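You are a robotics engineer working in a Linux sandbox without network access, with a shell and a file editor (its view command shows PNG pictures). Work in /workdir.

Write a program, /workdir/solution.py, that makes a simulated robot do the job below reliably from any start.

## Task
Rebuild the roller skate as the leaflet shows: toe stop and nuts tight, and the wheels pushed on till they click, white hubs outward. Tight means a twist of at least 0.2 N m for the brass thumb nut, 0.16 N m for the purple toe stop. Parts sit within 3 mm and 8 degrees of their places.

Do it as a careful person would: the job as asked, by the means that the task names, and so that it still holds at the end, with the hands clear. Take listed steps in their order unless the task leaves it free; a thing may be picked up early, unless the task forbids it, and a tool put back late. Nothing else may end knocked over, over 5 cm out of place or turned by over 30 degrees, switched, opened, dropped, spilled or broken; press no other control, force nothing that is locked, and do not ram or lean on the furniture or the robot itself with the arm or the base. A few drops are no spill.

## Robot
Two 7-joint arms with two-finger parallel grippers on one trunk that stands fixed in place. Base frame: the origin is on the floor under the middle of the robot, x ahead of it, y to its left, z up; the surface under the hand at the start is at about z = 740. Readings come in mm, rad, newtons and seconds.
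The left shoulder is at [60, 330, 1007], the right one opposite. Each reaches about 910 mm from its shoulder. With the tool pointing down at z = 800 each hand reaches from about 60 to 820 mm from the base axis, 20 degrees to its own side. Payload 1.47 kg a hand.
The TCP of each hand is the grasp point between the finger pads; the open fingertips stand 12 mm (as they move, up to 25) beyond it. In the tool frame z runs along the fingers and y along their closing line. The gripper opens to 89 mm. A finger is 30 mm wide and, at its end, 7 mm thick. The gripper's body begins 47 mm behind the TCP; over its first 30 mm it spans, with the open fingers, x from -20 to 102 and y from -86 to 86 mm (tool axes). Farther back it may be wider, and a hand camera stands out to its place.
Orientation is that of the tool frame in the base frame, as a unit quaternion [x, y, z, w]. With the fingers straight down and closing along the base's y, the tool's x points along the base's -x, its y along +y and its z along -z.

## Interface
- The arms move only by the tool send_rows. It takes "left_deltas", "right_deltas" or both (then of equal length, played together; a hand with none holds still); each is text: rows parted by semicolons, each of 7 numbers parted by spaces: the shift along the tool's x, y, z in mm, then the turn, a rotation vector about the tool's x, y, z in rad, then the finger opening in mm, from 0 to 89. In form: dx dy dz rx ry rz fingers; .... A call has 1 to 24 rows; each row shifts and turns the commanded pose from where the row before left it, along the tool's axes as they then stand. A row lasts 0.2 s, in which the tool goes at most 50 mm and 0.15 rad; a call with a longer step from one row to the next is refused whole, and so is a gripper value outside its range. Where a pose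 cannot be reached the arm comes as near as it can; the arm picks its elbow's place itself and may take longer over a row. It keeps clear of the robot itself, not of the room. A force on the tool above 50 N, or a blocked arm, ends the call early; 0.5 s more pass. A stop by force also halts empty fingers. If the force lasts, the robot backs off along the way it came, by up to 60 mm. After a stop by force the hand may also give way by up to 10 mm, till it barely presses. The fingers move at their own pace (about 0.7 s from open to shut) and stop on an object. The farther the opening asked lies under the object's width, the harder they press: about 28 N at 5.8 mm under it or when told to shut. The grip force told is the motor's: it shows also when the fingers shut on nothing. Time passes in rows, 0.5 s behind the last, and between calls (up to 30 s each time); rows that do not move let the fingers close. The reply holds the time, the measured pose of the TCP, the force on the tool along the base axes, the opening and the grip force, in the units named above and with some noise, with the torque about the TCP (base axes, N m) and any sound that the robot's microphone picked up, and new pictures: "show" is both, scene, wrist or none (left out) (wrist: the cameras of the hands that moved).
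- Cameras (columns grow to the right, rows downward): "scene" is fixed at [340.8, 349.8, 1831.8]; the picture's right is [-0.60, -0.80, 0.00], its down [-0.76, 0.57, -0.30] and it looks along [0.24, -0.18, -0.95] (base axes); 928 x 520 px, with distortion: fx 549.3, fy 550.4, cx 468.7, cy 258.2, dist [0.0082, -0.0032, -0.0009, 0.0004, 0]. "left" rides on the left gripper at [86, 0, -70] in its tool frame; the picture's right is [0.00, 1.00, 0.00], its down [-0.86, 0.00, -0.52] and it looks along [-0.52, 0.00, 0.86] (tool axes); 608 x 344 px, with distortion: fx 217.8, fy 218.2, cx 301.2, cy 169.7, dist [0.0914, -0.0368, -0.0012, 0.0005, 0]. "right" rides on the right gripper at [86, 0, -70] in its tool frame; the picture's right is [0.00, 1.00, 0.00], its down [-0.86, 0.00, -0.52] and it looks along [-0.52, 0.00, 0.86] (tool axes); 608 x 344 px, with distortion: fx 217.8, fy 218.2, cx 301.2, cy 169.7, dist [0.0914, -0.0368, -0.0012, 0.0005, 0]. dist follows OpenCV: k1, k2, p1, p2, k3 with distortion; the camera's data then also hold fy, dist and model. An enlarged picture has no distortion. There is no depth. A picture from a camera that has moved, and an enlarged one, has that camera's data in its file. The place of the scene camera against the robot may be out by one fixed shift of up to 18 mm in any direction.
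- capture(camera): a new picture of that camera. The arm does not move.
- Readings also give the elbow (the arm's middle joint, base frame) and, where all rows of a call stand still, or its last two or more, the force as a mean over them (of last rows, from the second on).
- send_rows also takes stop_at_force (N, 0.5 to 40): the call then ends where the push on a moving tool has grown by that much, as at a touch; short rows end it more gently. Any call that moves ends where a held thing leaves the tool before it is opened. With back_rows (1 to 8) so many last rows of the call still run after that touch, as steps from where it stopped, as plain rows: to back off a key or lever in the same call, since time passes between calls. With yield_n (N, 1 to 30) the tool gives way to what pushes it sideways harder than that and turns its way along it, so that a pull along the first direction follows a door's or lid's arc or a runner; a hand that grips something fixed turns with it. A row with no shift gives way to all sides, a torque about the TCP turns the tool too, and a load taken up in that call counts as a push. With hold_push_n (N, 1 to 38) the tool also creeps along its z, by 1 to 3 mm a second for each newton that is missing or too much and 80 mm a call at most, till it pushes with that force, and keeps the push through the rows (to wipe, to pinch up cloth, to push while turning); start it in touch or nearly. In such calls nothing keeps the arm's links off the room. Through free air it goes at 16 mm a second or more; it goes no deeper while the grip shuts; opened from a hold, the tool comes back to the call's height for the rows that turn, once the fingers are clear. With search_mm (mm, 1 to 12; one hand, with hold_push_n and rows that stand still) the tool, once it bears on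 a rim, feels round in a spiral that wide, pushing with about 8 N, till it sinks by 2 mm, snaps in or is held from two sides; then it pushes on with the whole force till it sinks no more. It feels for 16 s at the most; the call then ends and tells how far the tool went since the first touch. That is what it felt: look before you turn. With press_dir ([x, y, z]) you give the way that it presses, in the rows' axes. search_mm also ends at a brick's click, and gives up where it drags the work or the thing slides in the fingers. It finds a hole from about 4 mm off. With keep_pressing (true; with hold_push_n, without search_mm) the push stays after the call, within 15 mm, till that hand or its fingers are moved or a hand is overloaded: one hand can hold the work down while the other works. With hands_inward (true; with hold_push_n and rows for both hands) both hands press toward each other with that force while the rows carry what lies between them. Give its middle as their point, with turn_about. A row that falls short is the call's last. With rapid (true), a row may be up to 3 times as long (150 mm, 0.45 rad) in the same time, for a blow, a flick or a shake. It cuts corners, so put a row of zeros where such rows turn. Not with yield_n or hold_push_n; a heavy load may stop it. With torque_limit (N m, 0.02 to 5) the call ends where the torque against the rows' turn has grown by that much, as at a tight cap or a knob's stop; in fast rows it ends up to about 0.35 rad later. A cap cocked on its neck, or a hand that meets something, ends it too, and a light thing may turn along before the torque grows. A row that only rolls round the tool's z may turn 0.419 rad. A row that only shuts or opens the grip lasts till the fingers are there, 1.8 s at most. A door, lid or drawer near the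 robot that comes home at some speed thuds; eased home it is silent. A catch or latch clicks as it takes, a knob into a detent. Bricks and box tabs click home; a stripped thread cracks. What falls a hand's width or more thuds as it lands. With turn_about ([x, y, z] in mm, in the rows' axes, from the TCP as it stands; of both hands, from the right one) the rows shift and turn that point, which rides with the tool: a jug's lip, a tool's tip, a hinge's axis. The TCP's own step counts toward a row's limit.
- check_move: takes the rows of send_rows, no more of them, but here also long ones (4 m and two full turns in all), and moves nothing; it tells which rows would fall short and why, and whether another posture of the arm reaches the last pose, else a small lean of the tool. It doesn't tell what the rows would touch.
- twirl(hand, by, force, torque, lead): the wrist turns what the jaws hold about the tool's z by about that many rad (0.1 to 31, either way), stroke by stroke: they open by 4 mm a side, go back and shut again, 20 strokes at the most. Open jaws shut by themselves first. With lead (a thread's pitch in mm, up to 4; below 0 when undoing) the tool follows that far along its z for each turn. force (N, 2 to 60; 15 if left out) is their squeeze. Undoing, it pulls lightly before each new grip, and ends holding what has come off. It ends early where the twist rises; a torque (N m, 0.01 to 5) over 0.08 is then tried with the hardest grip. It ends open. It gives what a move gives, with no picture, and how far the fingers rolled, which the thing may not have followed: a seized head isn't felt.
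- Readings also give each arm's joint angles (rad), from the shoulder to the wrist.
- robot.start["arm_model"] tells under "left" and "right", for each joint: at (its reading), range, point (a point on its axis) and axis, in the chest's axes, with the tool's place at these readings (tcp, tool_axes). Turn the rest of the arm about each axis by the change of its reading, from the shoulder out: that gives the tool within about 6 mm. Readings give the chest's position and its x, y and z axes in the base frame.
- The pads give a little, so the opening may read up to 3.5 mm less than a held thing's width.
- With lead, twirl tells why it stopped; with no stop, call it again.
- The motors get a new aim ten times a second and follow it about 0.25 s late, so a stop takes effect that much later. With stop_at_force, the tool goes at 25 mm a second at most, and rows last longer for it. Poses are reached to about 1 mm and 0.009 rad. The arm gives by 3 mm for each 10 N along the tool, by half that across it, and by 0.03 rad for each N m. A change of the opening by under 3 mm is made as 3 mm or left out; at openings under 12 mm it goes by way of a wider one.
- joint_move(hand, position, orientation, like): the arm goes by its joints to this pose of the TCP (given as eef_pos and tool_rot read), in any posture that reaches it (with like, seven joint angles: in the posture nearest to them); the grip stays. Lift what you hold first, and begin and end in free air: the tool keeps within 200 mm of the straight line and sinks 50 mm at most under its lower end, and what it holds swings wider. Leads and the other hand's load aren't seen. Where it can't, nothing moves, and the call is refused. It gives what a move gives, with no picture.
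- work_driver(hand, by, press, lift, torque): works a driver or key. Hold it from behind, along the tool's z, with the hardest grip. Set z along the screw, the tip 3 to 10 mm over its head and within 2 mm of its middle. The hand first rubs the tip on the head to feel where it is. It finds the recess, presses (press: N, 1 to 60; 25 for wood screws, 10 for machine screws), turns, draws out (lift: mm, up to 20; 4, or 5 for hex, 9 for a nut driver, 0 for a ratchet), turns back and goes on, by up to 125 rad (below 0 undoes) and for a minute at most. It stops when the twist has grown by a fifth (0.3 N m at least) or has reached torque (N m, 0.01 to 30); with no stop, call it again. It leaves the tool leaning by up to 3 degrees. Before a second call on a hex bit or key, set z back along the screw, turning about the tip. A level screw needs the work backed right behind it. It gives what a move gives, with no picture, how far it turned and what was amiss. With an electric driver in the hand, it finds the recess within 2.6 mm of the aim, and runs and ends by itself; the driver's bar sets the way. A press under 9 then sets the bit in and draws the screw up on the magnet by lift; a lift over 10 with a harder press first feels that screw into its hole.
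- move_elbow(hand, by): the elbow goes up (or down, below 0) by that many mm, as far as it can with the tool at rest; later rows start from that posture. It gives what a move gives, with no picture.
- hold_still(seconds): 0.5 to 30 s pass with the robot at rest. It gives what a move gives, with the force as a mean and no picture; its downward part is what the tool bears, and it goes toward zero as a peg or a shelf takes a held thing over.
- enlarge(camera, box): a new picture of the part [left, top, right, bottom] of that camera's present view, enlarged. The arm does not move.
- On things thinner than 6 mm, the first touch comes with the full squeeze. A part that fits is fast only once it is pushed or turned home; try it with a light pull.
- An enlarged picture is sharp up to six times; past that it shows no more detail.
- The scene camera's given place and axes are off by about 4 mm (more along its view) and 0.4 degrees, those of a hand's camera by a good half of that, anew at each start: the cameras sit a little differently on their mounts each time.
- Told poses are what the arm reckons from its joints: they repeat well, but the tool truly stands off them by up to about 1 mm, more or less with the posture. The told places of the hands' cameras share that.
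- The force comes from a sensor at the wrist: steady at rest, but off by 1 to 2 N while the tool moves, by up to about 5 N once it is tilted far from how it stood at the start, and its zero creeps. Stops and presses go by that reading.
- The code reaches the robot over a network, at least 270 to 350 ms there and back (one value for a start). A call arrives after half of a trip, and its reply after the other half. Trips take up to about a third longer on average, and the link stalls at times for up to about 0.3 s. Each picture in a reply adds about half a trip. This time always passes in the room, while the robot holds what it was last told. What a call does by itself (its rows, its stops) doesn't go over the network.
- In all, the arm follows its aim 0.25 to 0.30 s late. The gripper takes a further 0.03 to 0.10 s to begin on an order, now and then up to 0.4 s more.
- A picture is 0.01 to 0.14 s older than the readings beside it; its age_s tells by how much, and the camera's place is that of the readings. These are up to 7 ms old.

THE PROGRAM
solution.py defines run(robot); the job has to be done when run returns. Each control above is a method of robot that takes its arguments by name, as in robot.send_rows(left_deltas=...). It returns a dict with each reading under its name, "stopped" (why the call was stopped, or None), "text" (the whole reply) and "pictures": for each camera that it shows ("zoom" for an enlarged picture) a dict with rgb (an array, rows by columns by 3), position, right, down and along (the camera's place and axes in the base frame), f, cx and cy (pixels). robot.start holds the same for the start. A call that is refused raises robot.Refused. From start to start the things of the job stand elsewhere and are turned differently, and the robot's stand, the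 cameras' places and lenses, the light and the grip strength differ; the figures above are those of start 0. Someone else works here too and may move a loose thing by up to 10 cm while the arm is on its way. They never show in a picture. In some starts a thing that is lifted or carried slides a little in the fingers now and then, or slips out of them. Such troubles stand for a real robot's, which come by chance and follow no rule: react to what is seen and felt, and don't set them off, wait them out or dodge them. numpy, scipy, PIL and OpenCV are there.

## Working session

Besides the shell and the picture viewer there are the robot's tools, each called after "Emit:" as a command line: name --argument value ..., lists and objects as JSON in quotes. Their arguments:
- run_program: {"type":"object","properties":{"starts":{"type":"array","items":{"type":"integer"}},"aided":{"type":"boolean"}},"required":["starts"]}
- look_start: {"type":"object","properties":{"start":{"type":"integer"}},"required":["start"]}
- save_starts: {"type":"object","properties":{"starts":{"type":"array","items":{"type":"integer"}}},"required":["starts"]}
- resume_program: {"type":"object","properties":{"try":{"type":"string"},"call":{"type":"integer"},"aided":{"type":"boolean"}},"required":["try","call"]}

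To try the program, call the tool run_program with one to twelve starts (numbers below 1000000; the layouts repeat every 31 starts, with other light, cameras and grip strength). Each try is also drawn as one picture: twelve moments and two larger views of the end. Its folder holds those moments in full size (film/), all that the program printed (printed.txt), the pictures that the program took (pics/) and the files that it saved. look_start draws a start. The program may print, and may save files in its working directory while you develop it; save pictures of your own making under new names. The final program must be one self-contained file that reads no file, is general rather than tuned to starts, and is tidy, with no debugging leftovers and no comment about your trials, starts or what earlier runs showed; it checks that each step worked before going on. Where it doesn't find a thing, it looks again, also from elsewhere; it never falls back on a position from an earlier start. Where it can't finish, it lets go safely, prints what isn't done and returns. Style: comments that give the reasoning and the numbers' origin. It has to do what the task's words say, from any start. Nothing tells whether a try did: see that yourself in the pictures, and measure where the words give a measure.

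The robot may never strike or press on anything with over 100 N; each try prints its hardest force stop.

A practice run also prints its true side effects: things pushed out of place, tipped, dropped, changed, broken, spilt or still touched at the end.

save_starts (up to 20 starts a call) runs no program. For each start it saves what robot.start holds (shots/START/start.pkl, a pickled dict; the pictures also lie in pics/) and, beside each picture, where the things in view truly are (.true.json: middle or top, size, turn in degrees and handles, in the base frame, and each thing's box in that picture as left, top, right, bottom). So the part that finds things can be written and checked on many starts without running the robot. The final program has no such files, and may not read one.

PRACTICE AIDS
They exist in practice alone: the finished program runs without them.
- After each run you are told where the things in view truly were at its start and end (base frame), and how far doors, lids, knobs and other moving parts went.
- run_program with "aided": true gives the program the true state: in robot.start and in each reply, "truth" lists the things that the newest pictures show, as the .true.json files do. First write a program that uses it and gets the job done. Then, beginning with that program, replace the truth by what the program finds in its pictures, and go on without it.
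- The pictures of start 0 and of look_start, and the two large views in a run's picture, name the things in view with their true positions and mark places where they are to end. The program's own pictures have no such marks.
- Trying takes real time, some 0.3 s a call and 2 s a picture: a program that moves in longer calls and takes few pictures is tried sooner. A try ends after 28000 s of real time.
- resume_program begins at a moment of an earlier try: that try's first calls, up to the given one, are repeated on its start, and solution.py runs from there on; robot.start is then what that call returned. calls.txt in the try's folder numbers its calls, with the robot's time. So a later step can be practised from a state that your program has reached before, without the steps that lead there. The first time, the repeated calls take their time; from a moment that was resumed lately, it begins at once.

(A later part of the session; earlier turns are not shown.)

```bash
cd /workdir/dev; cat job.py | sed -n 420,850p | grep -v '#D$'
```

```text
            self.release(SPREAD)
            raise Trouble(f'the fingers closed to {gap} mm on the {kind.name}')

    def release(self, room=LET_GO):
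        arm, kind, self.held = self.busy, self.held.kind, None
        arm.fingers(self.grip.width + room)
        if drawn_back(kind, arm.aim).any():
            arm.move(shifted(arm.aim, drawn_back(kind, arm.aim)), step=11)

    def check_hold(self):
        part = self.held
        part.last = self.busy.T @ inverse(self.grip.T)
        if self.busy.gap < 0.6 * self.grip.width - 1:
            self.held = None
            raise Trouble(f'the {part.kind.name} slipped out of the fingers')

    def carry(self, goal):
        """Takes the tool straight up, over the kingpins, and down to the goal."""
        arm = self.busy
        hand = skin(finger_solids(self.grip.width) + HAND_BODY, 30)
        load = np.r_[apply(inverse(self.grip.T), self.held.kind.skin), hand]
        out = [shifted(arm.aim, shift) for shift in self.way_out(self.held.kind, arm.T @ inverse(self.grip.T))]
        start, end = self.raised(out[-1], load), self.raised(goal, load)
        # On the way it takes the turns that the joints pass, so that the last joint never runs into its stop.
        turns = arm.chain.forward(np.linspace(arm.joints, arm.chain.solve(end[None])[0][0], 5))[0][:, :3, :3]
        way = [self.raised(pose(p, R), load) for p, R in zip(np.linspace(start[:3, 3], end[:3, 3], 5), turns)][1:-1]
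        stopped = arm.move(shifted(arm.aim, 5 * Z), shifted(arm.aim, 18 * Z), *out[1:], start, *way, end, goal)
        self.check_hold()
        if stopped == OUT_OF_REACH:  # the arm has wound itself up on the way, and a joint move unwinds it
            self.rise(arm)
            arm.swing(shifted(end, max(self.high() - end[2, 3], 0) * Z))
            stopped = arm.move(goal)
            self.check_hold()
        if stopped:
            raise Trouble(f'the way with the {self.held.kind.name} ended early: {stopped}')

    def lay_down(self, slot):
        cost, rest = self.rest(self.busy, self.grip, slot)
        if cost == np.inf:
            raise Defeat(f'there is no place to put the {self.held.kind.name} down')
        self.carry(shifted(rest, 25 * Z) @ self.grip.T)
        self.busy.move(rest @ self.grip.T, stop_at_force=4)
        self.held.last = rest
        self.release()

    def hand_over(self, grip, meeting):
        """Holds the part out over the table, where the other hand takes it by this grip."""
        giver, kind = self.busy, self.held.kind
        taker = next(arm for arm in self.arms if arm is not giver)
        self.carry(meeting @ self.grip.T)
        T = self.measure_held(giver.look(apply(giver.T @ inverse(self.grip.T), 1.4 * kind.skin - 0.4 * kind.middle)))
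        ready = T @ grip.T @ pose(-130 * Z)
        taker.fingers(grip.width + SPREAD)
        taker.swing(shifted(ready, 70 * Z))
        taker.move(ready)
        if not taker.move(T @ grip.T, stop_at_force=5):
            taker.fingers(0)
        if abs(taker.gap + 1 - grip.width) < 3:
            giver.fingers(self.grip.width + LET_GO)
            idle, self.busy, self.grip = giver, taker, grip._replace(T=self.grip.T @ inverse(giver.T) @ taker.T)
        else:
            taker.fingers(grip.width + SPREAD)
            idle = taker
        idle.move(idle.aim @ pose(-40 * Z), step=11, rest=False)
        idle.move(idle.aim @ pose(-90 * Z), shifted(idle.aim @ pose(-90 * Z), 70 * Z))
        self.park(idle)
        self.check_hold()

    def drag(self, part, grips):
        """For a part that none of the grips can get at: the shut fingers bear on it and draw it to where one can."""
        kind, T, options = part.kind, part.T, []
        body = apply(T, kind.skin)
        top = body[body[:, 2] > body[:, 2].max() - 1.5].mean(0)
        stands = [shifted(turn, top + 3 * Z) for turn in TURNS]
        for way in (length * turn[:3, 0] for turn in TURNS[::3] for length in (35, 70)):
            part.T = shifted(T, way)
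            then = min(30, *(cost for arm in self.arms for cost, _ in self.picks(arm, part, grips)))
            then += 40 * sum(np.linalg.norm(at - top) < 10 and to @ unit(way) > 0.8 for at, to in self.drags)  # in vain
            part.T = None
            for arm in self.arms:
                planner = self.planner(arm)
                blocked = sum(planner.room_for(body + 3 * Z + share * way) < 0.5 for share in (0.3, 0.6, 1))
                shifts = [0 * way, way / 2] + [way + h * Z for h in range(0, 201, 50)]
                found = planner.best(WASHER, stands, FINGERTIPS, 6, shifts)
                options += [(then + 20 * blocked + cost + grip.cost, arm, stands[k] @ grip.T, way)
                            for grip, (cost, k) in zip(FINGERTIPS, found)]
        cost, arm, tool, way = min(options, key=first)
        if cost == np.inf:
            raise Defeat(f'a {kind.name} lies where the fingers cannot get at it')
        self.use(arm)
        arm.fingers(0)
        arm.swing(shifted(tool, way + max(self.high() - tool[2, 3], 0) * Z))
        arm.move(shifted(tool, way + 6 * Z))  # it comes in by the way that it leaves
        arm.move(shifted(tool, 6 * Z), step=11)
        arm.press(-Z, 7)
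        arm.move(shifted(arm.aim, way), step=3, hold_push_n=4, press_dir=(-arm.T[2, :3]).tolist())
        arm.aim, part.last = arm.T, shifted(T, way)
        self.drags.append((top, unit(way)))

    def turn_over(self, part, slot):
        """For a part that lies so that no grip suits its slot: lays it down in a handier way, by one hand or by both.

        If the second hand can fit it at once, it keeps it, and the plan for that is returned.
        """
        kind, options = part.kind, []
        grips = MORE_GRIPS[kind] + ODD_GRIPS[kind]
        for arm, other in (self.arms, self.arms[::-1]):
            picks = zip(grips, self.picks(arm, part, grips))
            plans = sorted((Plan(cost, arm, grip, T, None, 0.0) for grip, (cost, T) in picks if cost < np.inf),
                           key=first)
            for plan in sorted(plans, key=lambda plan: plan.cost + awkwardness(ups_within_reach(plan.grip)[0]))[:6]:
                options.append((plan.cost + self.rest(arm, plan.grip, slot)[0], plan, None, None))
            meetings = ((*self.meeting(arm, other, kind, plan.grip), plan) for plan in plans[:20])
            for cost, grip, meeting, plan in itertools.islice((m for m in meetings if m[0] < np.inf), 4):
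                options.append((plan.cost + cost + self.rest(other, grip, slot)[0], plan, (grip, meeting), None))
                more, *place = self.places(other, slot, [grip])[0]
                then = Plan(more, other, grip, None, *place)  # fitting it at once saves another pick
                options.append((plan.cost + cost + more - 4, plan, (grip, meeting), then))
        cost, plan, passing, then = min(options, key=first, default=(np.inf, None, None, None))
        if cost == np.inf:
            return self.drag(part, grips)
        self.take(part, plan)
        if passing:
            self.hand_over(*passing)
        if then and self.busy is then.arm:
            return then
        return self.lay_down(slot)

    # ------------------------------------------------------------ fitting

    def sight_pose(self, slot, turn):
        """The tool's pose with the part just off the pin, and shifted aside till the camera sees the pin's end."""
        seat, grip = self.seat(slot), self.grip.T
        near = shifted(seat @ turn, (slot.entry + 12) * seat[:3, 2])
        rim = apply(seat, slot.pin_end + circle(np.zeros(3), np.eye(3), 7, 3)[0])
        forward = unit(np.cross((near @ grip)[:3, 1], seat[:3, 2]))
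        for aside in range(0, 61, 3):
            for angle in (0, 0.5, -0.5, 1, -1, 1.57, -1.57, math.pi):
                T = shifted(near, aside * spin(angle * seat[:3, 2]) @ forward)
                view = self.busy.view_from(T @ grip)
                if not any(s.hides(view.eye, rim).any() for s in slot.kind.shape.placed(T) + view.screens):
                    return T @ grip
        return near @ grip

    def measure_held(self, view):
        """Mostly a part sits as it was gripped. If it has slid, then between the pads and round their middle."""
        arm, kind = self.busy, self.held.kind
        guess, (_, closing, along) = arm.T @ inverse(self.grip.T), arm.T[:3, :3].T
        guesses = [guess] + [T for _, T in search(kind.shape, guess, view, 8, across=view.axes[2])]
        score, T = best_fit(kind.shape, guesses, [view], (1.5, 1.5, 0.15, 0.004, 0.004, 0.004), axes=view.axes.T)
        pads = arm.T[:3, 3] + (fingertip(arm.gap) - 8) * along
        guesses = [shifted(turned(guess, tilt * closing, pads), -sag * Z)
                   for tilt in np.arange(-0.4, 0.41, 0.1) for sag in (0, 6)]
        roll = 0.15 if kind is TRUCK else 0.03
        if kind is TRUCK:  # its tube can roll as well
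            guesses = [turned(G, a * G[:3, 1], apply(G, AXLE)) for G in guesses for a in (-0.25, 0, 0.25)]
        slid = recognise(kind.shape, guesses, [view], 10, (4, 0.5, 4, roll, 0.15, roll), across=view.axes[2],
                         axes=arm.T[:3, :3], pull=14)
        if slid[0] > score + 0.1:  # the extra freedom alone gains up to 0.05, a tilt of 5 degrees 0.14 or more
            score, T = slid
        if score < 0.25:
            raise Trouble(f'the {kind.name} is not to be made out in the hand')
        right_way = white_side_out(view, T) if kind is WHEEL else T
        self.grip = self.grip._replace(T=inverse(right_way) @ arm.T)
        if right_way is not T:
            raise Trouble('the wheel is held the wrong way round')
        return T

    def sight(self, slot):
        """Measures the held part and its pin in one picture, so that the errors of arm and camera cancel."""
        arm, kind, seat = self.busy, slot.kind, self.seat(slot)
        shape, host = (TRUCK.shape, slot.host.part.T) if slot.host else (SKATE, self.skate)
        points = [apply(arm.T @ inverse(self.grip.T), kind.skin) + 7 * d for d in (X, -X, Y, -Y)]
        points += [around(apply(seat, slot.pin_end), 16)] + [around(host[:3, 3], 18)] * (kind is WHEEL)
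        view = arm.look(np.concatenate(points))
        T = self.measure_held(view)
        screens = kind.shape.placed(T) + [s for p in self.parts if p.slot not in (None, slot.host) for s in p.solids()]
        guesses = [host] + [G for _, G in search(shape, host, view, 7, screens, view.axes[2])]
        host_score, host = best_fit(shape, guesses, [view], (2, 2, 1.5, 0.002, 0.002, 0.01), screens)
        seat = host @ slot.T if host_score > 0.3 else seat
        pin_score, pin = best_fit(slot.pin, [seat], [view], (0.7, 0.7, 0.1, FIXED, FIXED, FIXED), screens,
                                  pull=6, axes=seat[:3, :3])
        return pin if pin_score > 0.3 else seat

    def slide_on(self, slot, turn):
        """Slides the held part along its pin till it bears on its seat or thread; returns the seat as sighted."""
        arm = self.busy
        self.carry(self.sight_pose(slot, turn))
        for _ in range(3):
            seat = self.sight(slot) @ turn
            held, out = inverse(self.grip.T), seat[:3, 2]
            stopped = arm.move(*[shifted(seat, (slot.entry + h) * out) @ self.grip.T for h in (9, 3)], step=8)
            self.check_hold()
            if stopped:
                break
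            # Heights are measured to about 1.5 mm. A thread begins at the pin's end; a wheel gets stiff near its seat.
            enough = slot.entry + 1.5 if slot.kind in THREADS else 7 if slot.kind is WHEEL else 2.5
            short = np.inf
            if slot.kind not in THREADS:
                short = (inverse(seat) @ arm.press(-out, int(slot.entry / 3) + 6) @ held)[2, 3]
                self.check_hold()
            if short > enough:  # it is caught on a rim, or has to be centred on its thread: feel round
                short = (inverse(seat) @ arm.press(-out, 2, search_mm=3) @ held)[2, 3]
                self.check_hold()
            if slot.kind in THREADS and short <= enough:
                return shifted(seat, ((arm.T @ held)[:3, 3] - seat[:3, 3]) * (1, 1, 0))  # feel is finer than sight
            # A ring that sticks well down its pin is canted by the fingers, and will drop once they let go.
            will_drop = slot.kind in (WASHER, ORANGE, BLUE) and short < slot.entry - 6
            if will_drop or short <= enough:
                return seat
            arm.move(shifted(arm.aim, (slot.entry + 12 - short) * out), self.sight_pose(slot, turn), step=8)
            self.check_hold()
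        raise Trouble(f'the {slot.kind.name} does not go onto its pin')

    def twist(self, axis, readings=1):
        """The torque that the hand bears about an upright line: a mean, for one reading has 0.02 N m of noise."""
        arm, found = self.busy, []
        for k in range(readings):
            if k:
                arm.send([np.zeros(6)])
            found.append(arm.torque[2] + np.cross(arm.T[:3, 3] - axis, arm.force)[2] / 1000)
        return np.mean(found)

    def tighten(self, kind, axis):
        """Grips a snug part and turns it in small steps, 0.4 rad at most; returns the highest twist, and the angle.

        The robot's own torque stop springs back, so the twist is read at rest. The reading's zero shifts with the
        arm's posture, by up to 0.3 N m a rad, so that is read with open fingers before and after.
        """
        arm, step = self.busy, 0.05
        felt, free = [self.twist(axis, 4)], arm.force
        arm.fingers(0)
        self.check_hold()
        while len(felt) <= 8 and max(felt) - felt[0] < THREADS[kind].twist + 0.14:  # the pads slip at 0.35 N m or more
            arm.move(shifted(turned(arm.aim, -step * Z, axis), 0.2 * (arm.force - free)))  # it gives way sideways
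            felt.append(self.twist(axis, 2))
        arm.fingers(kind.width + LET_GO)
        zeros = np.linspace(felt[0], self.twist(axis, 4), len(felt))
        return max(felt - zeros), step * (len(felt) - 1)

    def feel_top(self, kind):
        """The height of the top of a part between the open fingers, as the shut fingertips feel it."""
        arm = self.busy
        arm.move(shifted(arm.aim, (kind.height + 2) * Z), step=11)
        arm.fingers(0)
        top = apply(arm.press(-Z, 8), skin(finger_solids(0), 30))[:, 2].min()
        arm.move(shifted(arm.aim, 4 * Z))
        arm.fingers(kind.width + LET_GO)
        return top

    def screw(self, slot, plan, seat):
        """Clockwise strokes about the pin: quick ones till the part is snug, then slow ones to the twist."""
        arm, kind, axis = plan.arm, slot.kind, seat[:3, 3]
        tight, pitch, height = THREADS[kind]
        felt = (arm.T @ inverse(self.grip.T))[2, 3] - seat[2, 3]
        grip = shifted(self.grip.T, min(felt - height, 0) * Z)  # the first stroke must not lift it off the thread

        def turn(begin, end, step, press=0.0, **options):
            angles = np.linspace(begin, end, math.ceil(abs(end - begin) / step + 0.01) + 1)[1:]
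            # The hand follows the thread down, as far as that goes.
            heights = np.maximum(height - pitch * np.maximum(angles - begin, 0) / (2 * math.pi), 0) - press
            return arm.move(*[shifted(turned(seat, -a * Z, axis), h * Z) @ grip for a, h in zip(angles, heights)],
                            turn=step + 0.01, **options)

        snug, start, limit, peaks = False, 0.0, 0.14, []
        for stroke in range(70):  # the shortest arc takes about 45
            if snug:
                peak, angle = self.tighten(kind, axis)
                snug, angle = peak > 0.08, start + angle
                if snug:
                    peaks.append(peak)
                else:  # it was the reading's zero that had grown
                    limit += 0.06
                # A margin for the noise, unless several grips on other facets could do no better.
                if peak > tight + 0.07 or len(peaks) == 8:
                    break
            else:
                arm.fingers(0)
                self.check_hold()
                stopped = turn(0, plan.arc, 0.13 if height > pitch else 0.08, 1.0, torque_limit=limit)
                from_middle = (inverse(seat) @ arm.T @ inverse(grip))[:3, :3] @ spin(plan.arc / 2 * Z)
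                angle, loaded = plan.arc / 2 - rotvec_of(from_middle)[2], self.twist(axis)
                arm.fingers(kind.width + LET_GO)
                snug = stopped or loaded - self.twist(axis) > 0.1 or height < -pitch
            height -= pitch * angle / (2 * math.pi)
            start = 0.21 * (len(peaks) % 3) if snug else 0.0  # the nut has ten facets: a third of one further each time
            grip = plan.grip.T
            turn(angle + 0.01, start, 0.28, rapid=True)
            if stroke == 0 or stroke % 7 == 0 and not snug:  # the fingers must stay on the nut and off its washer
                off = self.feel_top(kind) - kind.height / 2 - height - seat[2, 3]
                if stroke == 0 and off < -6:  # a nut's thread takes from one side only; else it drops by 9 mm
                    part, self.held = self.held, None
                    part.T = part.last = self.seat(slot) @ OVER
                    raise Trouble(f'the {kind.name} has not taken the thread, so it must be upside down')
                if stroke == 0:  # sight may be 2 mm out
                    seat = shifted(seat, np.clip(off, -3, 3) * Z)
                else:           # the part may lag behind the fingers
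                    height += off
                turn(start + 0.01, start, 0.28)
        return max(peaks, default=0.0) > tight + 0.02

    def push_home(self, out):
        """Pushes against `out` harder step by step till it clicks, giving way to what pushes back sideways."""
        arm = self.busy
        start, free, clicks = arm.T[:3, 3], arm.force, arm.clicks
        for _ in range(24):
            push = arm.force @ out
            sideways = arm.force - push * out
            if arm.clicks > clicks or push > 43 or (start - arm.T[:3, 3]) @ out > 9:
                break
            # The arm gives 0.3 to 1 mm a newton, so a step stays under the robot's own stop at 50 N.
            step = min(4 if np.linalg.norm(sideways) < 4 else 2, 0.3 * (48 - push))
            arm.move(shifted(arm.aim, 0.45 * sideways - step * out))
        arm.move(arm.T)
        arm.ease(free)
        return arm.clicks > clicks

    def push_with_fingertips(self, slot):
        """For a wheel that is stiffer than the pads can hold (about 35 N): the shut fingers' corner on its hub."""
        seat, grips = self.seat(slot), GRIPS[WHEEL]
        _, arm, R = min(((cost + grip.cost, arm, (seat @ turn @ grip.T)[:3, :3]) for arm in self.arms
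                         for grip, (cost, turn, _) in zip(grips, self.places(arm, slot, grips))), key=first)
        out = seat[:3, 2]
        ready = pose(apply(seat, (0, 0, WHEEL.height / 2 + 18)) - R @ (15, 0, fingertip(0)), R)
        self.use(arm)
        arm.fingers(0)
        arm.swing(shifted(ready, (self.high() - ready[2, 3]) * Z))
        arm.move(ready)
        arm.press(-out, 12)
        clicked = self.push_home(out)
        arm.move(shifted(arm.aim, 15 * out))
        arm.fingers(WHEEL.width + LET_GO)
        return clicked

    def let_go(self, slot, seat):
        self.release()
        self.busy.move(shifted(self.busy.aim, (35 if slot.kind is WHEEL else 30) * seat[:3, 2]), step=11)

    def check_seated(self, slot, part, seat):
        """Sees in a picture that the part sits in its place."""
        kind = slot.kind
        view = self.busy.look(np.concatenate([apply(seat, kind.skin) + 5 * d for d in (X, -X, Y, -Y)]))
        screens = self.assembly()
        guesses = [seat] + [T for _, T in search(kind.shape, seat, view, 5, screens)]
        score, T = best_fit(kind.shape, guesses, [view], (2, 2, 2, 0.03, 0.03, 0.03), screens)
        if not slot.fast and (score < 0.28 or np.linalg.norm(T[:3, 3] - seat[:3, 3]) > 5):
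            raise Trouble(f'the {kind.name} is not on its pin')
        # The two hands may disagree by 5 mm, so the model keeps to the skate's own measures. A truck has some play.
        seat = self.seat(slot)
        play = rotvec_of(T[:3, :3] @ seat[:3, :3].T) * Z * (kind is TRUCK)
        part.T, part.slot, slot.part = turned(seat, play, seat[:3, 3]), slot, part

    def attempt(self, slot):
        self.round_up([self.seat(slot) @ pose(out * Z) for out in np.linspace(0, slot.entry, 4)])
        part, plan = self.choose(slot, GRIPS[slot.kind])
        if plan.cost > 20:
            part, plan = self.choose(slot, MORE_GRIPS[slot.kind])
        if plan.cost < np.inf:
            self.take(part, plan)
        elif not (plan := self.turn_over(part, slot)):
            return
        seat = self.slide_on(slot, plan.place)
        if slot.kind in THREADS:
            slot.fast = self.screw(slot, plan, seat)
        elif slot.kind is WHEEL:
            slot.fast = self.push_home(seat[:3, 2])
        self.let_go(slot, seat)
        if slot.kind is WHEEL and not slot.fast:
            slot.fast = self.push_with_fingertips(slot)
        self.check_seated(slot, part, seat)
        if not slot.fast and slot.kind in (*THREADS, WHEEL):
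            self.flaws.append(f'{slot.name} not {"heard to click" if slot.kind is WHEEL else "felt to be tight"}')

    def fill(self, slot):
        self.failed = []
        for _ in range(12):
            try:
                if self.held:  # after a mishap
                    self.lay_down(slot)
                self.attempt(slot)
            except (Trouble, self.robot.Refused) as trouble:
                print(f'{slot.name}: {trouble}; trying again')
            if slot.part:
                return
        raise Defeat(f'the {slot.name} could not be fitted')

    def inspect(self):
        """A last look from either side: the wheels must still be there, and show their white hubs."""
        for side in (1, -1):
            arm = self.overlook(apply(self.skate, (20, side * 200, 0)))
            view = arm.look(around(apply(self.skate, (0, side * 50, 40)), 110))
            for slot in self.slots:
                if slot.kind is WHEEL and side * slot.part.T[:3, 2] @ self.skate[:3, 1] > 0:
                    score, T = recognise(WHEEL.shape, [slot.part.T], [view], 6, (2, 2, 2, 0.03, 0.03, 0.03))
                    if score < 0.28 or white_side_out(view, T) is not T:
                        self.flaws.append(f'{slot.name} not seen with its white hub outward')

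    def leave(self):
        """Puts down what is still held and takes the hands clear."""
        if self.held:
            with contextlib.suppress(Trouble, Defeat):
                self.lay_down(next(slot for slot in self.slots if not slot.part))
        if self.held:  # as a last resort, straight down till it touches
            self.busy.move(shifted(self.busy.aim, (TABLE_Z - self.busy.aim[2, 3]) * Z), stop_at_force=4)
            self.release()
        self.use(None)

    def undone(self):
        return self.flaws + [f'{slot.name} not fitted' for slot in self.slots if not slot.part]
```

```bash
cd /workdir/dev; cat arm.py run.py head.py final.sh
```

```text
# ---------------------------------------------------------------- the arms

OUT_OF_REACH = 'out of reach'  # the reply's words for a row that fell short


class Trouble(Exception):
    """A step that did not work out, but may be tried again."""


class Defeat(Exception):
    """What ends the job."""


class Chain:
    """An arm's joints as robot.start gives them. It works on whole stacks of postures at once."""

    def __init__(self, start, name):
        model = start['arm_model'][name]
        chest = pose(start['chest position'], np.transpose(start['chest axes']))
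        self.rest = np.array(model['at'])
        self.low, self.high = np.transpose(model['range'])
        self.points = apply(chest, model['point'])
        self.axes = unit(np.array(model['axis']) @ chest[:3, :3].T)
        self.tool = chest @ pose(model['tcp'], spin(rotvec_of(np.transpose(model['tool_axes']))))
        self.shoulder = self.points[0]
        self.length = np.linalg.norm(self.points[[3, 4]] - self.points[[1, 3]], axis=1).sum()

    def forward(self, q):
        """The tool's poses, and each joint's point and axis."""
        T, points, axes = np.tile(np.eye(4), (len(q), 1, 1)), [], []
        for point, axis, angles in zip(self.points, self.axes, (q - self.rest).T):
            points.append(T[:, :3, :3] @ point + T[:, :3, 3])
            axes.append(T[:, :3, :3] @ axis)
            link = np.tile(np.eye(4), (len(q), 1, 1))
            link[:, :3, :3] = Rotation.from_rotvec(angles[:, None] * axis).as_matrix()
            link[:, :3, 3] = point - link[:, :3, :3] @ point
            T = T @ link
        return T @ self.tool, np.stack(points, 1), np.stack(axes, 1)

    def solve(self, targets):
        """Elbow-up postures for these tool poses, and by how many mm each misses."""
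        out = targets[:, :3, 3] - 200 * targets[:, :3, 2] - self.shoulder
        q = np.tile([0, 0.2, 0, 1.6, 0, 1.0, 0], (len(targets), 1))
        q[:, 0] = np.arctan2(out[:, 1], out[:, 0]) * np.sign(self.axes[0, 2])
        T, _, axes = self.forward(q)
        between = T[:, :3, :3].transpose(0, 2, 1) @ targets[:, :3, :3]
        roll = np.arctan2(between[:, 1, 0] - between[:, 0, 1], between[:, 0, 0] + between[:, 1, 1])
        q[:, 6] = roll * np.sign(axes[0, 6] @ T[0, :3, 2])
        for pull in np.r_[np.full(22, 0.15), np.zeros(8)]:
            T, points, axes = self.forward(q)
            error = np.c_[(targets[:, :3, 3] - T[:, :3, 3]) / 300,
                          rotvec_of(targets[:, :3, :3] @ T[:, :3, :3].transpose(0, 2, 1))]
            Jt = np.concatenate([np.cross(axes, T[:, None, :3, 3] - points) / 300, axes], 2)
            J = Jt.transpose(0, 2, 1)
            untwist = -pull * q * (0, 0, 1, 0, 1, 0, 0)  # the spare freedom keeps upper arm and forearm untwisted
            rest = error[..., None] - J @ untwist[..., None]
            step = untwist + (Jt @ np.linalg.solve(J @ Jt + 2e-3 * np.eye(6), rest))[..., 0]
            step *= np.minimum(1, 0.4 / np.maximum(np.abs(step).max(1, keepdims=True), 1e-9))
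            q = np.clip(q + step, self.low, self.high)
        return q, 300 * np.linalg.norm(error, axis=1)


class Arm:
    """One arm with its gripper and camera. T is the measured pose of the tool, `aim` the commanded one."""

    def __init__(self, robot, name):
        self.robot, self.name = robot, name
        self.chain = Chain(robot.start, name)
        self.clicks = 0
        self.read(robot.start)
        self.aim, self.opening = self.T, OPEN
        self.lens = robot.start['pictures'][name]
        self.mount = self.told_mount = inverse(self.T) @ camera_of(self.lens)

    def read(self, reply):
        own = {key[len(self.name) + 1:]: value for key, value in reply.items() if key.startswith(self.name)}
        self.T = pose(own['eef_pos'], Rotation.from_quat(own['tool_rot']).as_matrix())
        self.joints, self.gap = np.array(own['joint angles']), own['finger_gap']
        self.force, self.torque = np.array(own['wrist_force']), np.array(own['torque'])
        self.stopped = reply['stopped'] or (OUT_OF_REACH if OUT_OF_REACH in reply['text'] else None)
        self.clicks += any(text.startswith('heard') and ('snap' in text or 'click' in text)
                           for text in reply['text'].splitlines())
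        trace(self, reply)  #D

    def send(self, rows, **options):
        text = '; '.join(' '.join(f'{n:.4f}' for n in (*row, self.opening)) for row in rows)
        self.read(self.robot.send_rows(**{f'{self.name}_deltas': text}, **options))

    def move(self, *poses, step=40.0, turn=0.13, rest=True, **options):
        """Commands the tool through these poses in straight lines; returns why it stopped early, if it did."""
        rows, aim = [], self.aim
        for begin, end in zip((aim,) + poses, poses):
            shift, rotvec = end[:3, 3] - begin[:3, 3], rotvec_of(end[:3, :3] @ begin[:3, :3].T)
            n = max(1, math.ceil(max(np.linalg.norm(shift) / step, np.linalg.norm(rotvec) / turn)))
            for k in range(1, n + 1):
                row = inverse(aim) @ pose(begin[:3, 3] + shift * k / n, spin(rotvec * k / n) @ begin[:3, :3])
                # The robot rounds rows to 0.1 mm; rounding here lets the next row make up for it.
                rows.append(np.r_[row[:3, 3].round(1), rotvec_of(row[:3, :3]).round(4)])
                aim = aim @ pose(rows[-1][:3], spin(rows[-1][3:]))
        if rest and (np.linalg.norm(rows[-1][:3]) > 12 or np.linalg.norm(rows[-1][3:]) > 0.15):
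            rows += [np.zeros(6)] * 2  # after a fast row the arm needs 0.9 s to come to rest
        for k in range(0, len(rows), 24):
            self.send(rows[k:k + 24], **options)
            if self.stopped:
                break
        self.aim = self.T if self.stopped else aim
        return self.stopped

    def press(self, direction, rows, **options):
        """Goes along `direction`, at 3 mm a row, till it pushes with 6 N; eases off and returns where it got."""
        free = self.force
        self.send([np.zeros(6)] * rows, hold_push_n=6, press_dir=(direction @ self.T[:3, :3]).tolist(), **options)
        reached = self.T
        self.ease(free)
        return reached

    def ease(self, free):
        """Gives way till the force reads as it did in free air, so that the hand won't spring when it lets go."""
        for _ in range(5):
            self.aim, load = self.T, self.force - free
            if np.linalg.norm(load) < 2.5:
                return
            self.move(shifted(self.aim, 0.4 * load), rest=False)
        self.aim = self.T

    def swing(self, T):
        """Goes by the joints, which also untwists the arm."""
        like = self.chain.solve(T[None])[0][0]
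        try:
            self.read(self.robot.joint_move(hand=self.name, position=T[:3, 3].tolist(), like=like.tolist(),
                                            orientation=Rotation.from_matrix(T[:3, :3]).as_quat().tolist()))
            self.aim = self.T if self.stopped else T
        except self.robot.Refused as refusal:
            print('REFUSED', refusal)  #D
            self.move(T)  # both ends are high up, so the straight way is free too

    def fingers(self, opening):
        self.opening = opening
        self.send([np.zeros(6)])

    def view_from(self, T, picture=None):
        """The hand's camera with the tool at T; without a picture it serves to tell what would be seen."""
        return View(picture or self.lens, T @ self.mount, [s.moved(T) for s in finger_solids(self.gap, 0.8)])

    def look(self, points=None):
        """A new picture of the hand's camera, enlarged so as just to hold these points if any are given."""
        if points is None:
            picture = self.robot.capture(camera=self.name)['pictures'][self.name]
        else:
            picture = enlarged(self.robot, self.name, self.view_from(self.T), points)
        self.T = camera_of(picture) @ inverse(self.told_mount)  # the arm creeps by up to 1 mm after a move
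        return self.view_from(self.T, picture)

    def find_camera(self):
        """The camera sits a few mm off its told place; its own fingertips, which are known, show by how much."""
        self.fingers(44)
        shape, tip = pads_shape(self.gap), fingertip(self.gap)
        view = self.look(apply(self.T, [(x, y, tip + z) for x in (-19, 19) for y in (-35, 35) for z in (-20, 5)]))
        view.screens, along = [], view.axes[2]
        starts = [T for depth in range(-6, 7, 3)
                  for _, T in search(shape, shifted(self.T, depth * along), view, 7, across=along)]
        score, T = best_fit(shape, starts, [view], (3, 3, 3, FIXED, FIXED, FIXED), pull=10)
        print('calib', self.name, round(score, 2), (self.T[:3, 3] - T[:3, 3]) @ self.T[:3, :3]); save_fit('pads', view, [(shape, T)])  #D
        if score > 0.35:
            self.mount = inverse(T) @ self.T @ self.mount
        return score > 0.35


def enlarged(robot, camera, view, points):
    uv = view.project(points)
    low, high = uv.min(0), uv.max(0)
    half = view.size / 2 * np.clip(((high - low) / view.size).max(), 1 / 6, 1)  # sharp up to six times
    middle = np.clip((low + high) / 2, half, view.size - half)
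    corners = np.r_[middle - half, middle + half]
    return robot.enlarge(camera=camera, box=[int(n) for n in corners])['pictures']['zoom']


def around(point, radius):
    """The corners of an octahedron: enough to frame a ball in a picture."""
    return point + radius * np.r_[np.eye(3), -np.eye(3)]


def run(robot):
    job = Job(robot)
    try:
        job.survey()
        for slot in job.slots:
            job.fill(slot)
        job.inspect()
    except (Defeat, robot.Refused) as why:
        print(f'Giving up: {why}.')
    finally:
        job.leave()
    print(f'Not done: {"; ".join(job.undone())}.' if job.undone() else 'Done: the skate is rebuilt.')
"""Rebuilds the roller skate in the leaflet's order: toe stop, washers, orange cushions, trucks, blue cushions,
washers, thumb nuts, wheels.

Things are measured by fitting the edges of simple models to the hand cameras' pictures. Each part is looked at
again just before it is gripped, is sighted together with its pin, slid on by feel, and checked in a picture once the
hand has let go. Threads are tightened against the wrist's torque reading; wheels are pushed till they click.
A part that has been moved or has slipped out is searched for, and turned over if it lies the wrong way.
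"""
#!/bin/bash
# final.sh [out] : the tidy build
cd /workdir/dev
cat head.py geo.py models.py arm.py plan.py job.py run.py | grep -v '#D$' > ${1:-../solution.py}
python3 -m py_compile ${1:-../solution.py}
```

```bash
cd /workdir/dev; grep -n -B3 -A3 'stroke' ../runs/059_start111/log.txt | cut -c1-330 | sed -n 1,40p; grep ' stroke' ../runs/059_start111/log.txt | head -40
```

```text
41-  felt 4.37 [-0.67  1.05  4.37]
42-93.0 l fingers<screw<attempt p[601.1 114.8 960.9] F[ 0.3 -0.2 -0.4] M[0.03 0.   0.06] g37.6 q-0.6 0.4 0.8 2.0 -2.2 -0.3 1.7
43-95.6 l move<turn<screw p[607.4 117.  961.1] F[ 4.8 -2.4  3.9] M[ 0.11 -0.01  0.08] g37.6 q-0.0 1.2 0.4 0.4 -2.6 -1.5 1.6 left hand out of reach, approached as far as the arm can: row 8 (row 8: the arm is stretched; short by 1.0 mm and 0.052 rad)
44:  stroke 7.3 True 55 [-0.15 -0.57  7.39] F [ 4.8 -2.4  3.9] 37.6
45-97.3 l fingers<screw<attempt p[607.3 117.  960.9] F[-0.8 -1.2  0.3] M[ 0.15 -0.08  0.07] g49.3 q-0.0 1.2 0.4 0.4 -2.6 -1.5 1.6
46-99.8 l move<turn<screw p[601.1 115.7 961.4] F[ 0.6 -0.8  0.1] M[0.09 0.06 0.01] g49.3 q-0.5 0.4 0.7 1.9 -2.2 -0.3 1.7
47-101.6 l move<feel_top<screw p[601.3 115.  995.3] F[ 0.5 -1.1 -0.2] M[0.1  0.02 0.05] g49.3 q-0.3 0.3 0.5 1.9 -2.3 -0.4 1.8
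--
89-141.7 l move<turn<screw p[601.2 115.5 960.1] F[ 0.4 -1.   0.7] M[0.15 0.1  0.02] g49.3 q-0.5 0.3 0.7 2.0 -2.1 -0.3 1.6
90-143.6 l fingers<screw<attempt p[601.  115.2 960.2] F[ 0.4 -0.8  0.5] M[0.09 0.08 0.  ] g37.6 q-0.5 0.3 0.7 2.0 -2.1 -0.3 1.6
91-146.1 l move<turn<screw p[607.5 117.9 960.1] F[ 5.1 -2.4  3.4] M[0.02 0.04 0.03] g37.6 q-0.0 1.2 0.3 0.5 -2.6 -1.5 1.5 left hand out of reach, approached as far as the arm can: row 8 (row 8: the arm is stretched; short by 1.0 mm and 0.052 rad)
92:  stroke 6.91 True 55 [-0.4  -0.16  7.09] F [ 5.1 -2.4  3.4] 37.6
93-147.9 l fingers<screw<attempt p[607.4 118.1 959.9] F[-0.5 -0.2  0.4] M[ 0.06 -0.06  0.03] g49.3 q-0.0 1.2 0.3 0.5 -2.6 -1.5 1.5
94-150.3 l move<turn<screw p[601.5 115.2 958. ] F[ 0.5 -0.6  0.3] M[0.09 0.06 0.  ] g49.3 q-0.5 0.3 0.7 2.0 -2.0 -0.3 1.5
95-151.5 l twist<tighten<screw p[601.7 114.9 958.2] F[ 0.6 -0.7  0.7] M[0.13 0.11 0.  ] g49.3 q-0.5 0.3 0.7 2.0 -2.0 -0.3 1.5
--
128-179.7 l move<turn<screw p[601.2 114.8 957.5] F[ 0.8 -0.7  0.3] M[ 0.09  0.1  -0.02] g48.4 q-0.5 0.3 0.7 2.0 -2.0 -0.3 1.5
129-181.6 l fingers<screw<attempt p[601.3 114.7 957.9] F[ 0.6 -0.4  0.5] M[ 0.1   0.11 -0.03] g38.1 q-0.5 0.3 0.7 2.0 -2.0 -0.3 1.5
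130-184.5 l move<turn<screw p[607.7 117.4 958. ] F[ 1.1 -2.8  3.1] M[ 0.05  0.06 -0.06] g38.1 q-0.0 1.2 0.3 0.5 -2.6 -1.5 1.5 left hand out of reach, approached as far as the arm can: row 8 (row 8: the arm is stretched; short by 1.0 mm and 0.052 rad)
131:  stroke 6.52 True 55 [ 0.13 -0.46  5.01] F [ 1.1 -2.8  3.1] 38.1
132-185.9 l fingers<screw<attempt p[607.9 117.8 956.4] F[ 0.1 -0.1  0.5] M[ 0.07  0.   -0.03] g49.5 q-0.0 1.2 0.3 0.4 -2.5 -1.5 1.5
133-188.5 l move<turn<screw p[601.2 115.4 958. ] F[ 0.8 -0.7  0.2] M[ 0.1   0.09 -0.02] g49.5 q-0.5 0.4 0.7 2.0 -2.1 -0.3 1.6
134-189.6 l twist<tighten<screw p[601.3 115.4 958. ] F[ 0.9 -0.7  0.1] M[ 0.08  0.08 -0.02] g49.5 q-0.5 0.4 0.7 2.0 -2.1 -0.3 1.6
--
167-219.7 l move<turn<screw p[601.3 115.1 957.9] F[ 0.4 -0.6  0.5] M[0.1  0.07 0.01] g48.8 q-0.5 0.3 0.7 2.0 -2.1 -0.3 1.6
168-221.5 l fingers<screw<attempt p[600.9 114.9 957.7] F[ 0.7 -0.7  0.4] M[ 0.08  0.11 -0.03] g37.2 q-0.5 0.3 0.7 2.0 -2.1 -0.3 1.5
169-224.1 l move<turn<screw p[607.5 117.7 957.7] F[-0.4 -2.7  4. ] M[ 0.21  0.01 -0.06] g37.2 q-0.0 1.2 0.3 0.4 -2.6 -1.5 1.5 left hand out of reach, approached as far as the arm can: row 8 (row 8: the arm is stretched; short by 1.0 mm and 0.052 rad)
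170:  stroke 6.13 True 55 [-0.3  -0.21  4.66] F [-0.4 -2.7  4. ] 37.2
171-225.4 l fingers<screw<attempt p[608.  118.3 956.4] F[ 0.4 -1.2  0.4] M[ 0.17  0.03 -0.07] g49.3 q-0.0 1.2 0.3 0.4 -2.6 -1.5 1.5
172-227.9 l move<turn<screw p[601.5 115.3 957.4] F[ 0.8 -0.8  0.5] M[0.13 0.12 0.  ] g49.3 q-0.5 0.4 0.7 2.0 -2.1 -0.3 1.5
173-229.0 l twist<tighten<screw p[601.6 115.1 957.5] F[ 0.5 -0.6  0.5] M[0.11 0.1  0.  ] g49.3 q-0.5 0.4 0.7 2.0 -2.1 -0.3 1.5
--
274-318.4 l move<turn<screw p[601.9 115.6 957.4] F[ 0.5 -1.   0.2] M[0.12 0.07 0.04] g48.4 q-0.5 0.3 0.7 2.0 -2.1 -0.3 1.6
275-319.9 l fingers<screw<attempt p[601.4 114.9 957. ] F[-0.6 -2.   0.6] M[0.13 0.1  0.04] g38.1 q-0.5 0.3 0.7 2.0 -2.1 -0.3 1.6
276-322.5 l move<turn<screw p[607.7 117.8 956.8] F[-0.8 -2.4  3.1] M[0.01 0.07 0.01] g38.1 q-0.0 1.2 0.3 0.4 -2.6 -1.5 1.6 left hand out of reach, approached as far as the arm can: row 8 (row 8: the arm is stretched; short by 1.0 mm and 0.052 rad)
277:  stroke 5.33 True 55 [-0.18 -0.27  3.84] F [-0.8 -2.4  3.1] 38.1
278-323.8 l fingers<screw<attempt p[607.8 118.  955.7] F[-0.2 -0.5  0.2] M[ 0.07 -0.02  0.01] g49.3 q-0.0 1.2 0.3 0.4 -2.6 -1.5 1.6
279-325.9 l move<turn<screw p[604.2 117.3 957.3] F[ 0.2 -0.5  0.4] M[ 0.1   0.04 -0.01] g49.3 q-0.4 0.6 0.6 1.6 -2.5 -0.7 1.6
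280-327.0 l twist<tighten<screw p[604.1 117.2 957.1] F[ 0.5 -0.7  0.2] M[ 0.1   0.06 -0.02] g49.3 q-0.4 0.6 0.6 1.6 -2.5 -0.7 1.6
--
  stroke 7.3 True 55 [-0.15 -0.57  7.39] F [ 4.8 -2.4  3.9] 37.6
  stroke 6.91 True 55 [-0.4  -0.16  7.09] F [ 5.1 -2.4  3.4] 37.6
  stroke 6.52 True 55 [ 0.13 -0.46  5.01] F [ 1.1 -2.8  3.1] 38.1
  stroke 6.13 True 55 [-0.3  -0.21  4.66] F [-0.4 -2.7  4. ] 37.2
  stroke 5.33 True 55 [-0.18 -0.27  3.84] F [-0.8 -2.4  3.1] 38.1
  stroke 4.82 True 55 [-0.1  -0.23  4.27] F [-3.8 -2.   5.2] 37.2
  stroke 4.31 True 55 [ 0.27 -0.7   2.4 ] F [-0.7 -3.5  3. ] 38.1
  stroke 3.8 True 55 [-0.42  0.29  2.9 ] F [-2.5 -2.6  2.8] 37.6
  stroke 3.29 True 55 [-0.27 -0.42  1.82] F [-0.8 -2.3  3.9] 37.6
  stroke 2.79 True 55 [-0.17 -0.11  1.69] F [-3.7 -2.5  3.9] 37.6
  stroke 4.52 True 55 [-0.36 -0.    4.59] F [ 8.9 -0.9  2.2] 37.2
  stroke 4.01 True 55 [-0.58  0.01  2.21] F [ 5.3 -0.8  4.4] 38.1
  stroke 3.38 True 55 [-0.29 -0.29  2.01] F [ 8.9 -0.1  3.8] 37.6
  stroke 3.31 True 55 [-0.04 -0.39  3.09] F [ 1.5 -1.7  2.7] 38.1
  stroke 2.92 True 55 [ 0.15 -0.25  1.9 ] F [ 3.1 -2.2  3.6] 37.6
  stroke 2.53 True 55 [-0.63  0.03  0.99] F [ 6.3 -2.3  4.2] 37.6
  stroke 2.14 True 56 [-0.43 -0.12  1.11] F [ 4.6 -1.9  4.1] 37.6
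  stroke 1.75 True 55 [ 0.05 -0.28  0.02] F [ 5.6 -4.2  5.2] 37.6
  stroke 8.7 False 100 [-1.92 -1.53  8.5 ] F [-3.1 -1.9 -0.3] 25.5
  stroke 8.28 False 100 [-1.95 -1.05  7.29] F [ 1.1 -2.9  1.6] 26.0
  stroke 7.86 False 100 [-1.96 -1.52  7.58] F [-1.1 -1.8  1. ] 26.8
  stroke 7.45 False 100 [-2.1  -0.83  6.88] F [-0.4 -2.5  1.7] 26.8
  stroke 7.03 False 101 [-2.17 -1.37  7.29] F [-1.5 -1.3  1.4] 26.4
  stroke 6.61 False 100 [-1.98 -1.39  6.48] F [ 1.  -2.8  1.2] 25.5
  stroke 6.19 False 100 [-2.03 -1.04  5.48] F [-1.5 -2.4  1.3] 26.4
  stroke 5.77 False 101 [-1.82 -0.77  4.98] F [-1.5 -2.   0.7] 26.8
  stroke 5.18 False 100 [-1.89 -1.48  5.09] F [ 0.1 -3.   0.5] 26.8
  stroke 4.76 False 101 [-1.96 -1.36  5.09] F [-0.3 -2.6  0.9] 26.0
  stroke 4.34 False 100 [-1.87 -1.24  4.39] F [-2.  -1.1  2. ] 26.0
  stroke 3.93 False 100 [-2.15 -1.3   4.09] F [-1.4 -1.3  2.1] 26.8
  stroke 3.51 False 100 [-1.74 -0.9   3.79] F [-2.9 -1.   1.9] 26.8
  stroke 3.09 False 100 [-1.94 -0.92  3.29] F [-3.1 -0.6  2. ] 26.0
  stroke 2.67 False 100 [-1.67 -0.9   3.29] F [-2.7 -1.1  1.9] 26.0
  stroke 2.28 False 100 [-1.9  -0.72  0.78] F [-0.6 -1.8  2.4] 26.8
  stroke 1.86 False 100 [-1.76 -0.66  0.09] F [-1.2 -0.8  1.9] 26.8
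  stroke 1.45 False 100 [-2.02 -0.23 -0.62] F [-0.5 -1.7  1.8] 26.4
  stroke 1.03 False 100 [-1.9  -0.19 -0.92] F [-2.1 -0.9  2.1] 25.5
  stroke 0.61 False 100 [-1.93 -0.03 -1.22] F [ 0.7 -1.6  2.7] 26.0
  stroke 0.19 False 100 [-1.96 -0.62 -1.51] F [-1.  -1.4  2.7] 26.8
  stroke -0.22 True 46 [-1.31 -0.36 -1.51] F [1.1 0.3 0. ] 26.8
```

```bash
cd /workdir/dev; grep -B12 -m1 'stops so far: 1' ../runs/059_start115/calls.txt | cut -c1-300 | tail -8; grep -n '714\.\|712\.' ../runs/059_start115/calls.txt | head; grep -h 'stops so far' ../runs/05[5-9]_*/log.txt | grep -c 'stopped in row'; grep -l 'stops so far' ../runs/05[0-9]_*/log.txt
```

```text
318:318 712.4 s send_rows
319:319 714.0 s send_rows
20
../runs/055_start93/log.txt
../runs/055_start96/log.txt
../runs/059_start111/log.txt
../runs/059_start115/log.txt
```

```bash
cd /workdir/dev; for r in 055_start96 059_start111 055_start93; do echo == $r; grep -m1 -B4 -A2 'stops so far: 1' ../runs/$r/log.txt | cut -c1-360; grep -o 'stops so far: [0-9]*, the hardest at [0-9]* N' ../runs/$r/log.txt | tail -1; done; grep -n -E 'tightened|CHECKPOINT|  top' ../runs/059_start111/log.txt | head -60
```

```text
== 055_start96
596.3 r swing<take<attempt p[ 680.7 -196.  1045. ] F[0.2 0.8 0.3] M[-0.12  0.04 -0.07] g88.8 q0.2 0.2 0.0 1.8 0.1 0.7 -0.2
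598.6 r move<take<attempt p[ 680.8 -196.   846.7] F[0.  0.6 0.6] M[-0.09  0.03 -0.05] g44.7 q0.1 0.5 0.1 2.0 0.2 0.1 -0.4
  pick blue cushion 0.77 (array([ 681.16, -195.73,  757.61]), array([-0.66, -0.48, -4.26]), array([ 0., -0., -0.]))
602.6 r move<take<attempt p[ 680.6 -196.3  788.2] F[0.4 0.3 1.1] M[-0.06  0.12 -0.02] g44.7 q0.1 0.6 0.1 2.0 0.2 0.0 -0.4
603.8 r fingers<take<attempt p[ 681.5 -196.2  790.2] F[0.5 1.  0. ] M[-0.13  0.06 -0.07] g22.5 q0.1 0.6 0.2 2.0 0.2 0.0 -0.4 stops so far: 1, the hardest at 50 N stopped in row 1 (right hand): the force on the tool passed its limit at 50 N (the readings are from after the stop); the commanded pose is now the measured one
608.3 r move<carry<slide_on p[ 657.2  104.8 1010. ] F[0.  0.4 0.8] M[-0.06  0.04 -0.05] g0.0 q0.7 0.6 -0.0 1.3 -0.3 0.8 0.7 stops so far: 1, the hardest at 50 N
front blue cushion: the blue cushion slipped out of the fingers; trying again
stops so far: 1, the hardest at 50 N
== 059_start111
2510.5 l move<push_home<attempt p[782.1 161.7 946.8] F[-0.1 25.4 -0.1] M[-0.04  0.09 -0.27] g53.7 q0.1 0.6 0.2 1.5 0.5 0.5 -1.9
  push 1.3 25.4 [-0.27  0.   -0.1 ]
2511.6 l move<push_home<attempt p[782.2 161.4 946.6] F[-4.8 29.5  0.8] M[ 0.    0.1  -0.32] g53.7 q0.1 0.6 0.2 1.5 0.5 0.5 -1.9
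  push 1.6 29.5 [-5.    0.03  0.8 ]
2513.2 l move<push_home<attempt p[782.3 162.6 946.8] F[-1.9  3.   0.8] M[-0.06  0.07 -0.14] g53.7 q0.0 0.6 0.2 1.5 0.5 0.5 -1.9 stops so far: 1 stopped in row 1 (left hand): the arm was blocked; the commanded pose is now the measured one
  push 0.4 3.0 [-1.92  0.01  0.8 ]
2514.4 l move<push_home<attempt p[782.1 162.6 946.9] F[-0.4  6.  -0.5] M[-0.07  0.06 -0.17] g53.7 q0.0 0.6 0.2 1.5 0.5 0.5 -1.9 stops so far: 1
== 055_start93
1588.0 l move<push_home<push_with_fingertips p[635.4 191.9 952.9] F[-0.3 29.5  0.2] M[ 0.14 -0.04  0.49] g0.0 q0.6 0.3 -0.4 2.5 -0.1 -0.6 -1.3
  push 2.11 29.5 [-0.82  0.01  0.15]
1589.0 l move<push_home<push_with_fingertips p[635.2 191.7 953. ] F[-0.7 33.3  0.7] M[ 0.16 -0.02  0.53] g0.0 q0.7 0.3 -0.4 2.5 -0.1 -0.6 -1.3
  push 2.31 33.3 [-1.29  0.02  0.64]
1590.6 l move<push_home<push_with_fingertips p[635.1 192.2 952.9] F[ 2.   2.4 -1. ] M[-0.02 -0.01  0.04] g0.0 q0.7 0.2 -0.5 2.5 -0.0 -0.6 -1.3 stops so far: 1 stopped in row 1 (left hand): the arm was blocked (hand on something outside); the commanded pose is now the measured one
  push 1.81 2.4 [ 1.96 -0.03 -1.  ]
1591.7 l move<push_home<push_with_fingertips p[635.6 192.  952.8] F[-0.9  6.8  0.3] M[-0.02  0.    0.06] g0.0 q0.7 0.3 -0.5 2.5 -0.0 -0.6 -1.3 stops so far: 1
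28:CHECKPOINT 26
54:  top -3.04
88:  tightened 0.037 drift -0.017 8
127:  tightened 0.021 drift -0.037 8
166:  tightened 0.031 drift 0.049 8
205:  tightened 0.119 drift -0.085 8
239:  tightened 0.087 drift 0.027 8
273:  tightened 0.061 drift -0.026 8
312:  tightened 0.008 drift -0.015 8
351:  tightened 0.036 drift 0.03 8
390:  tightened 0.013 drift 0.025 8
429:  tightened 0.067 drift 0.011 8
468:  tightened 0.045 drift -0.003 8
507:  tightened 0.072 drift 0.086 8
516:  top 2.24
555:  tightened 0.076 drift 0.008 8
594:  tightened 0.128 drift -0.059 8
628:  tightened 0.071 drift 0.033 8
667:  tightened 0.059 drift 0.059 8
676:  top 0.31
715:  tightened 0.057 drift -0.043 8
754:  tightened 0.058 drift -0.028 8
793:  tightened 0.059 drift -0.002 8
832:  tightened 0.031 drift -0.015 8
853:  tightened 0.804 drift 0.028 2
857:CHECKPOINT 647
879:CHECKPOINT 664
900:CHECKPOINT 681
921:CHECKPOINT 697
939:CHECKPOINT 711
1027:CHECKPOINT 786
1107:CHECKPOINT 857
1127:CHECKPOINT 872
1148:CHECKPOINT 888
1170:CHECKPOINT 906
1191:CHECKPOINT 922
1240:  top -1.41
1286:  top -0.17
1331:  top 0.03
1400:  tightened 0.169 drift -0.015 8
1434:  tightened 0.208 drift 0.031 8
1468:  tightened 0.302 drift -0.024 8
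1472:CHECKPOINT 1143
1502:  top -0.87
1548:  top -0.16
1593:  top -0.01
1638:  top 0.13
1682:  tightened 0.197 drift -0.008 8
1716:  tightened 0.265 drift -0.032 8
1747:  tightened 0.362 drift -0.011 7
1751:CHECKPOINT 1364
1840:CHECKPOINT 1421
1877:CHECKPOINT 1446
1914:CHECKPOINT 1469
1952:CHECKPOINT 1494
```

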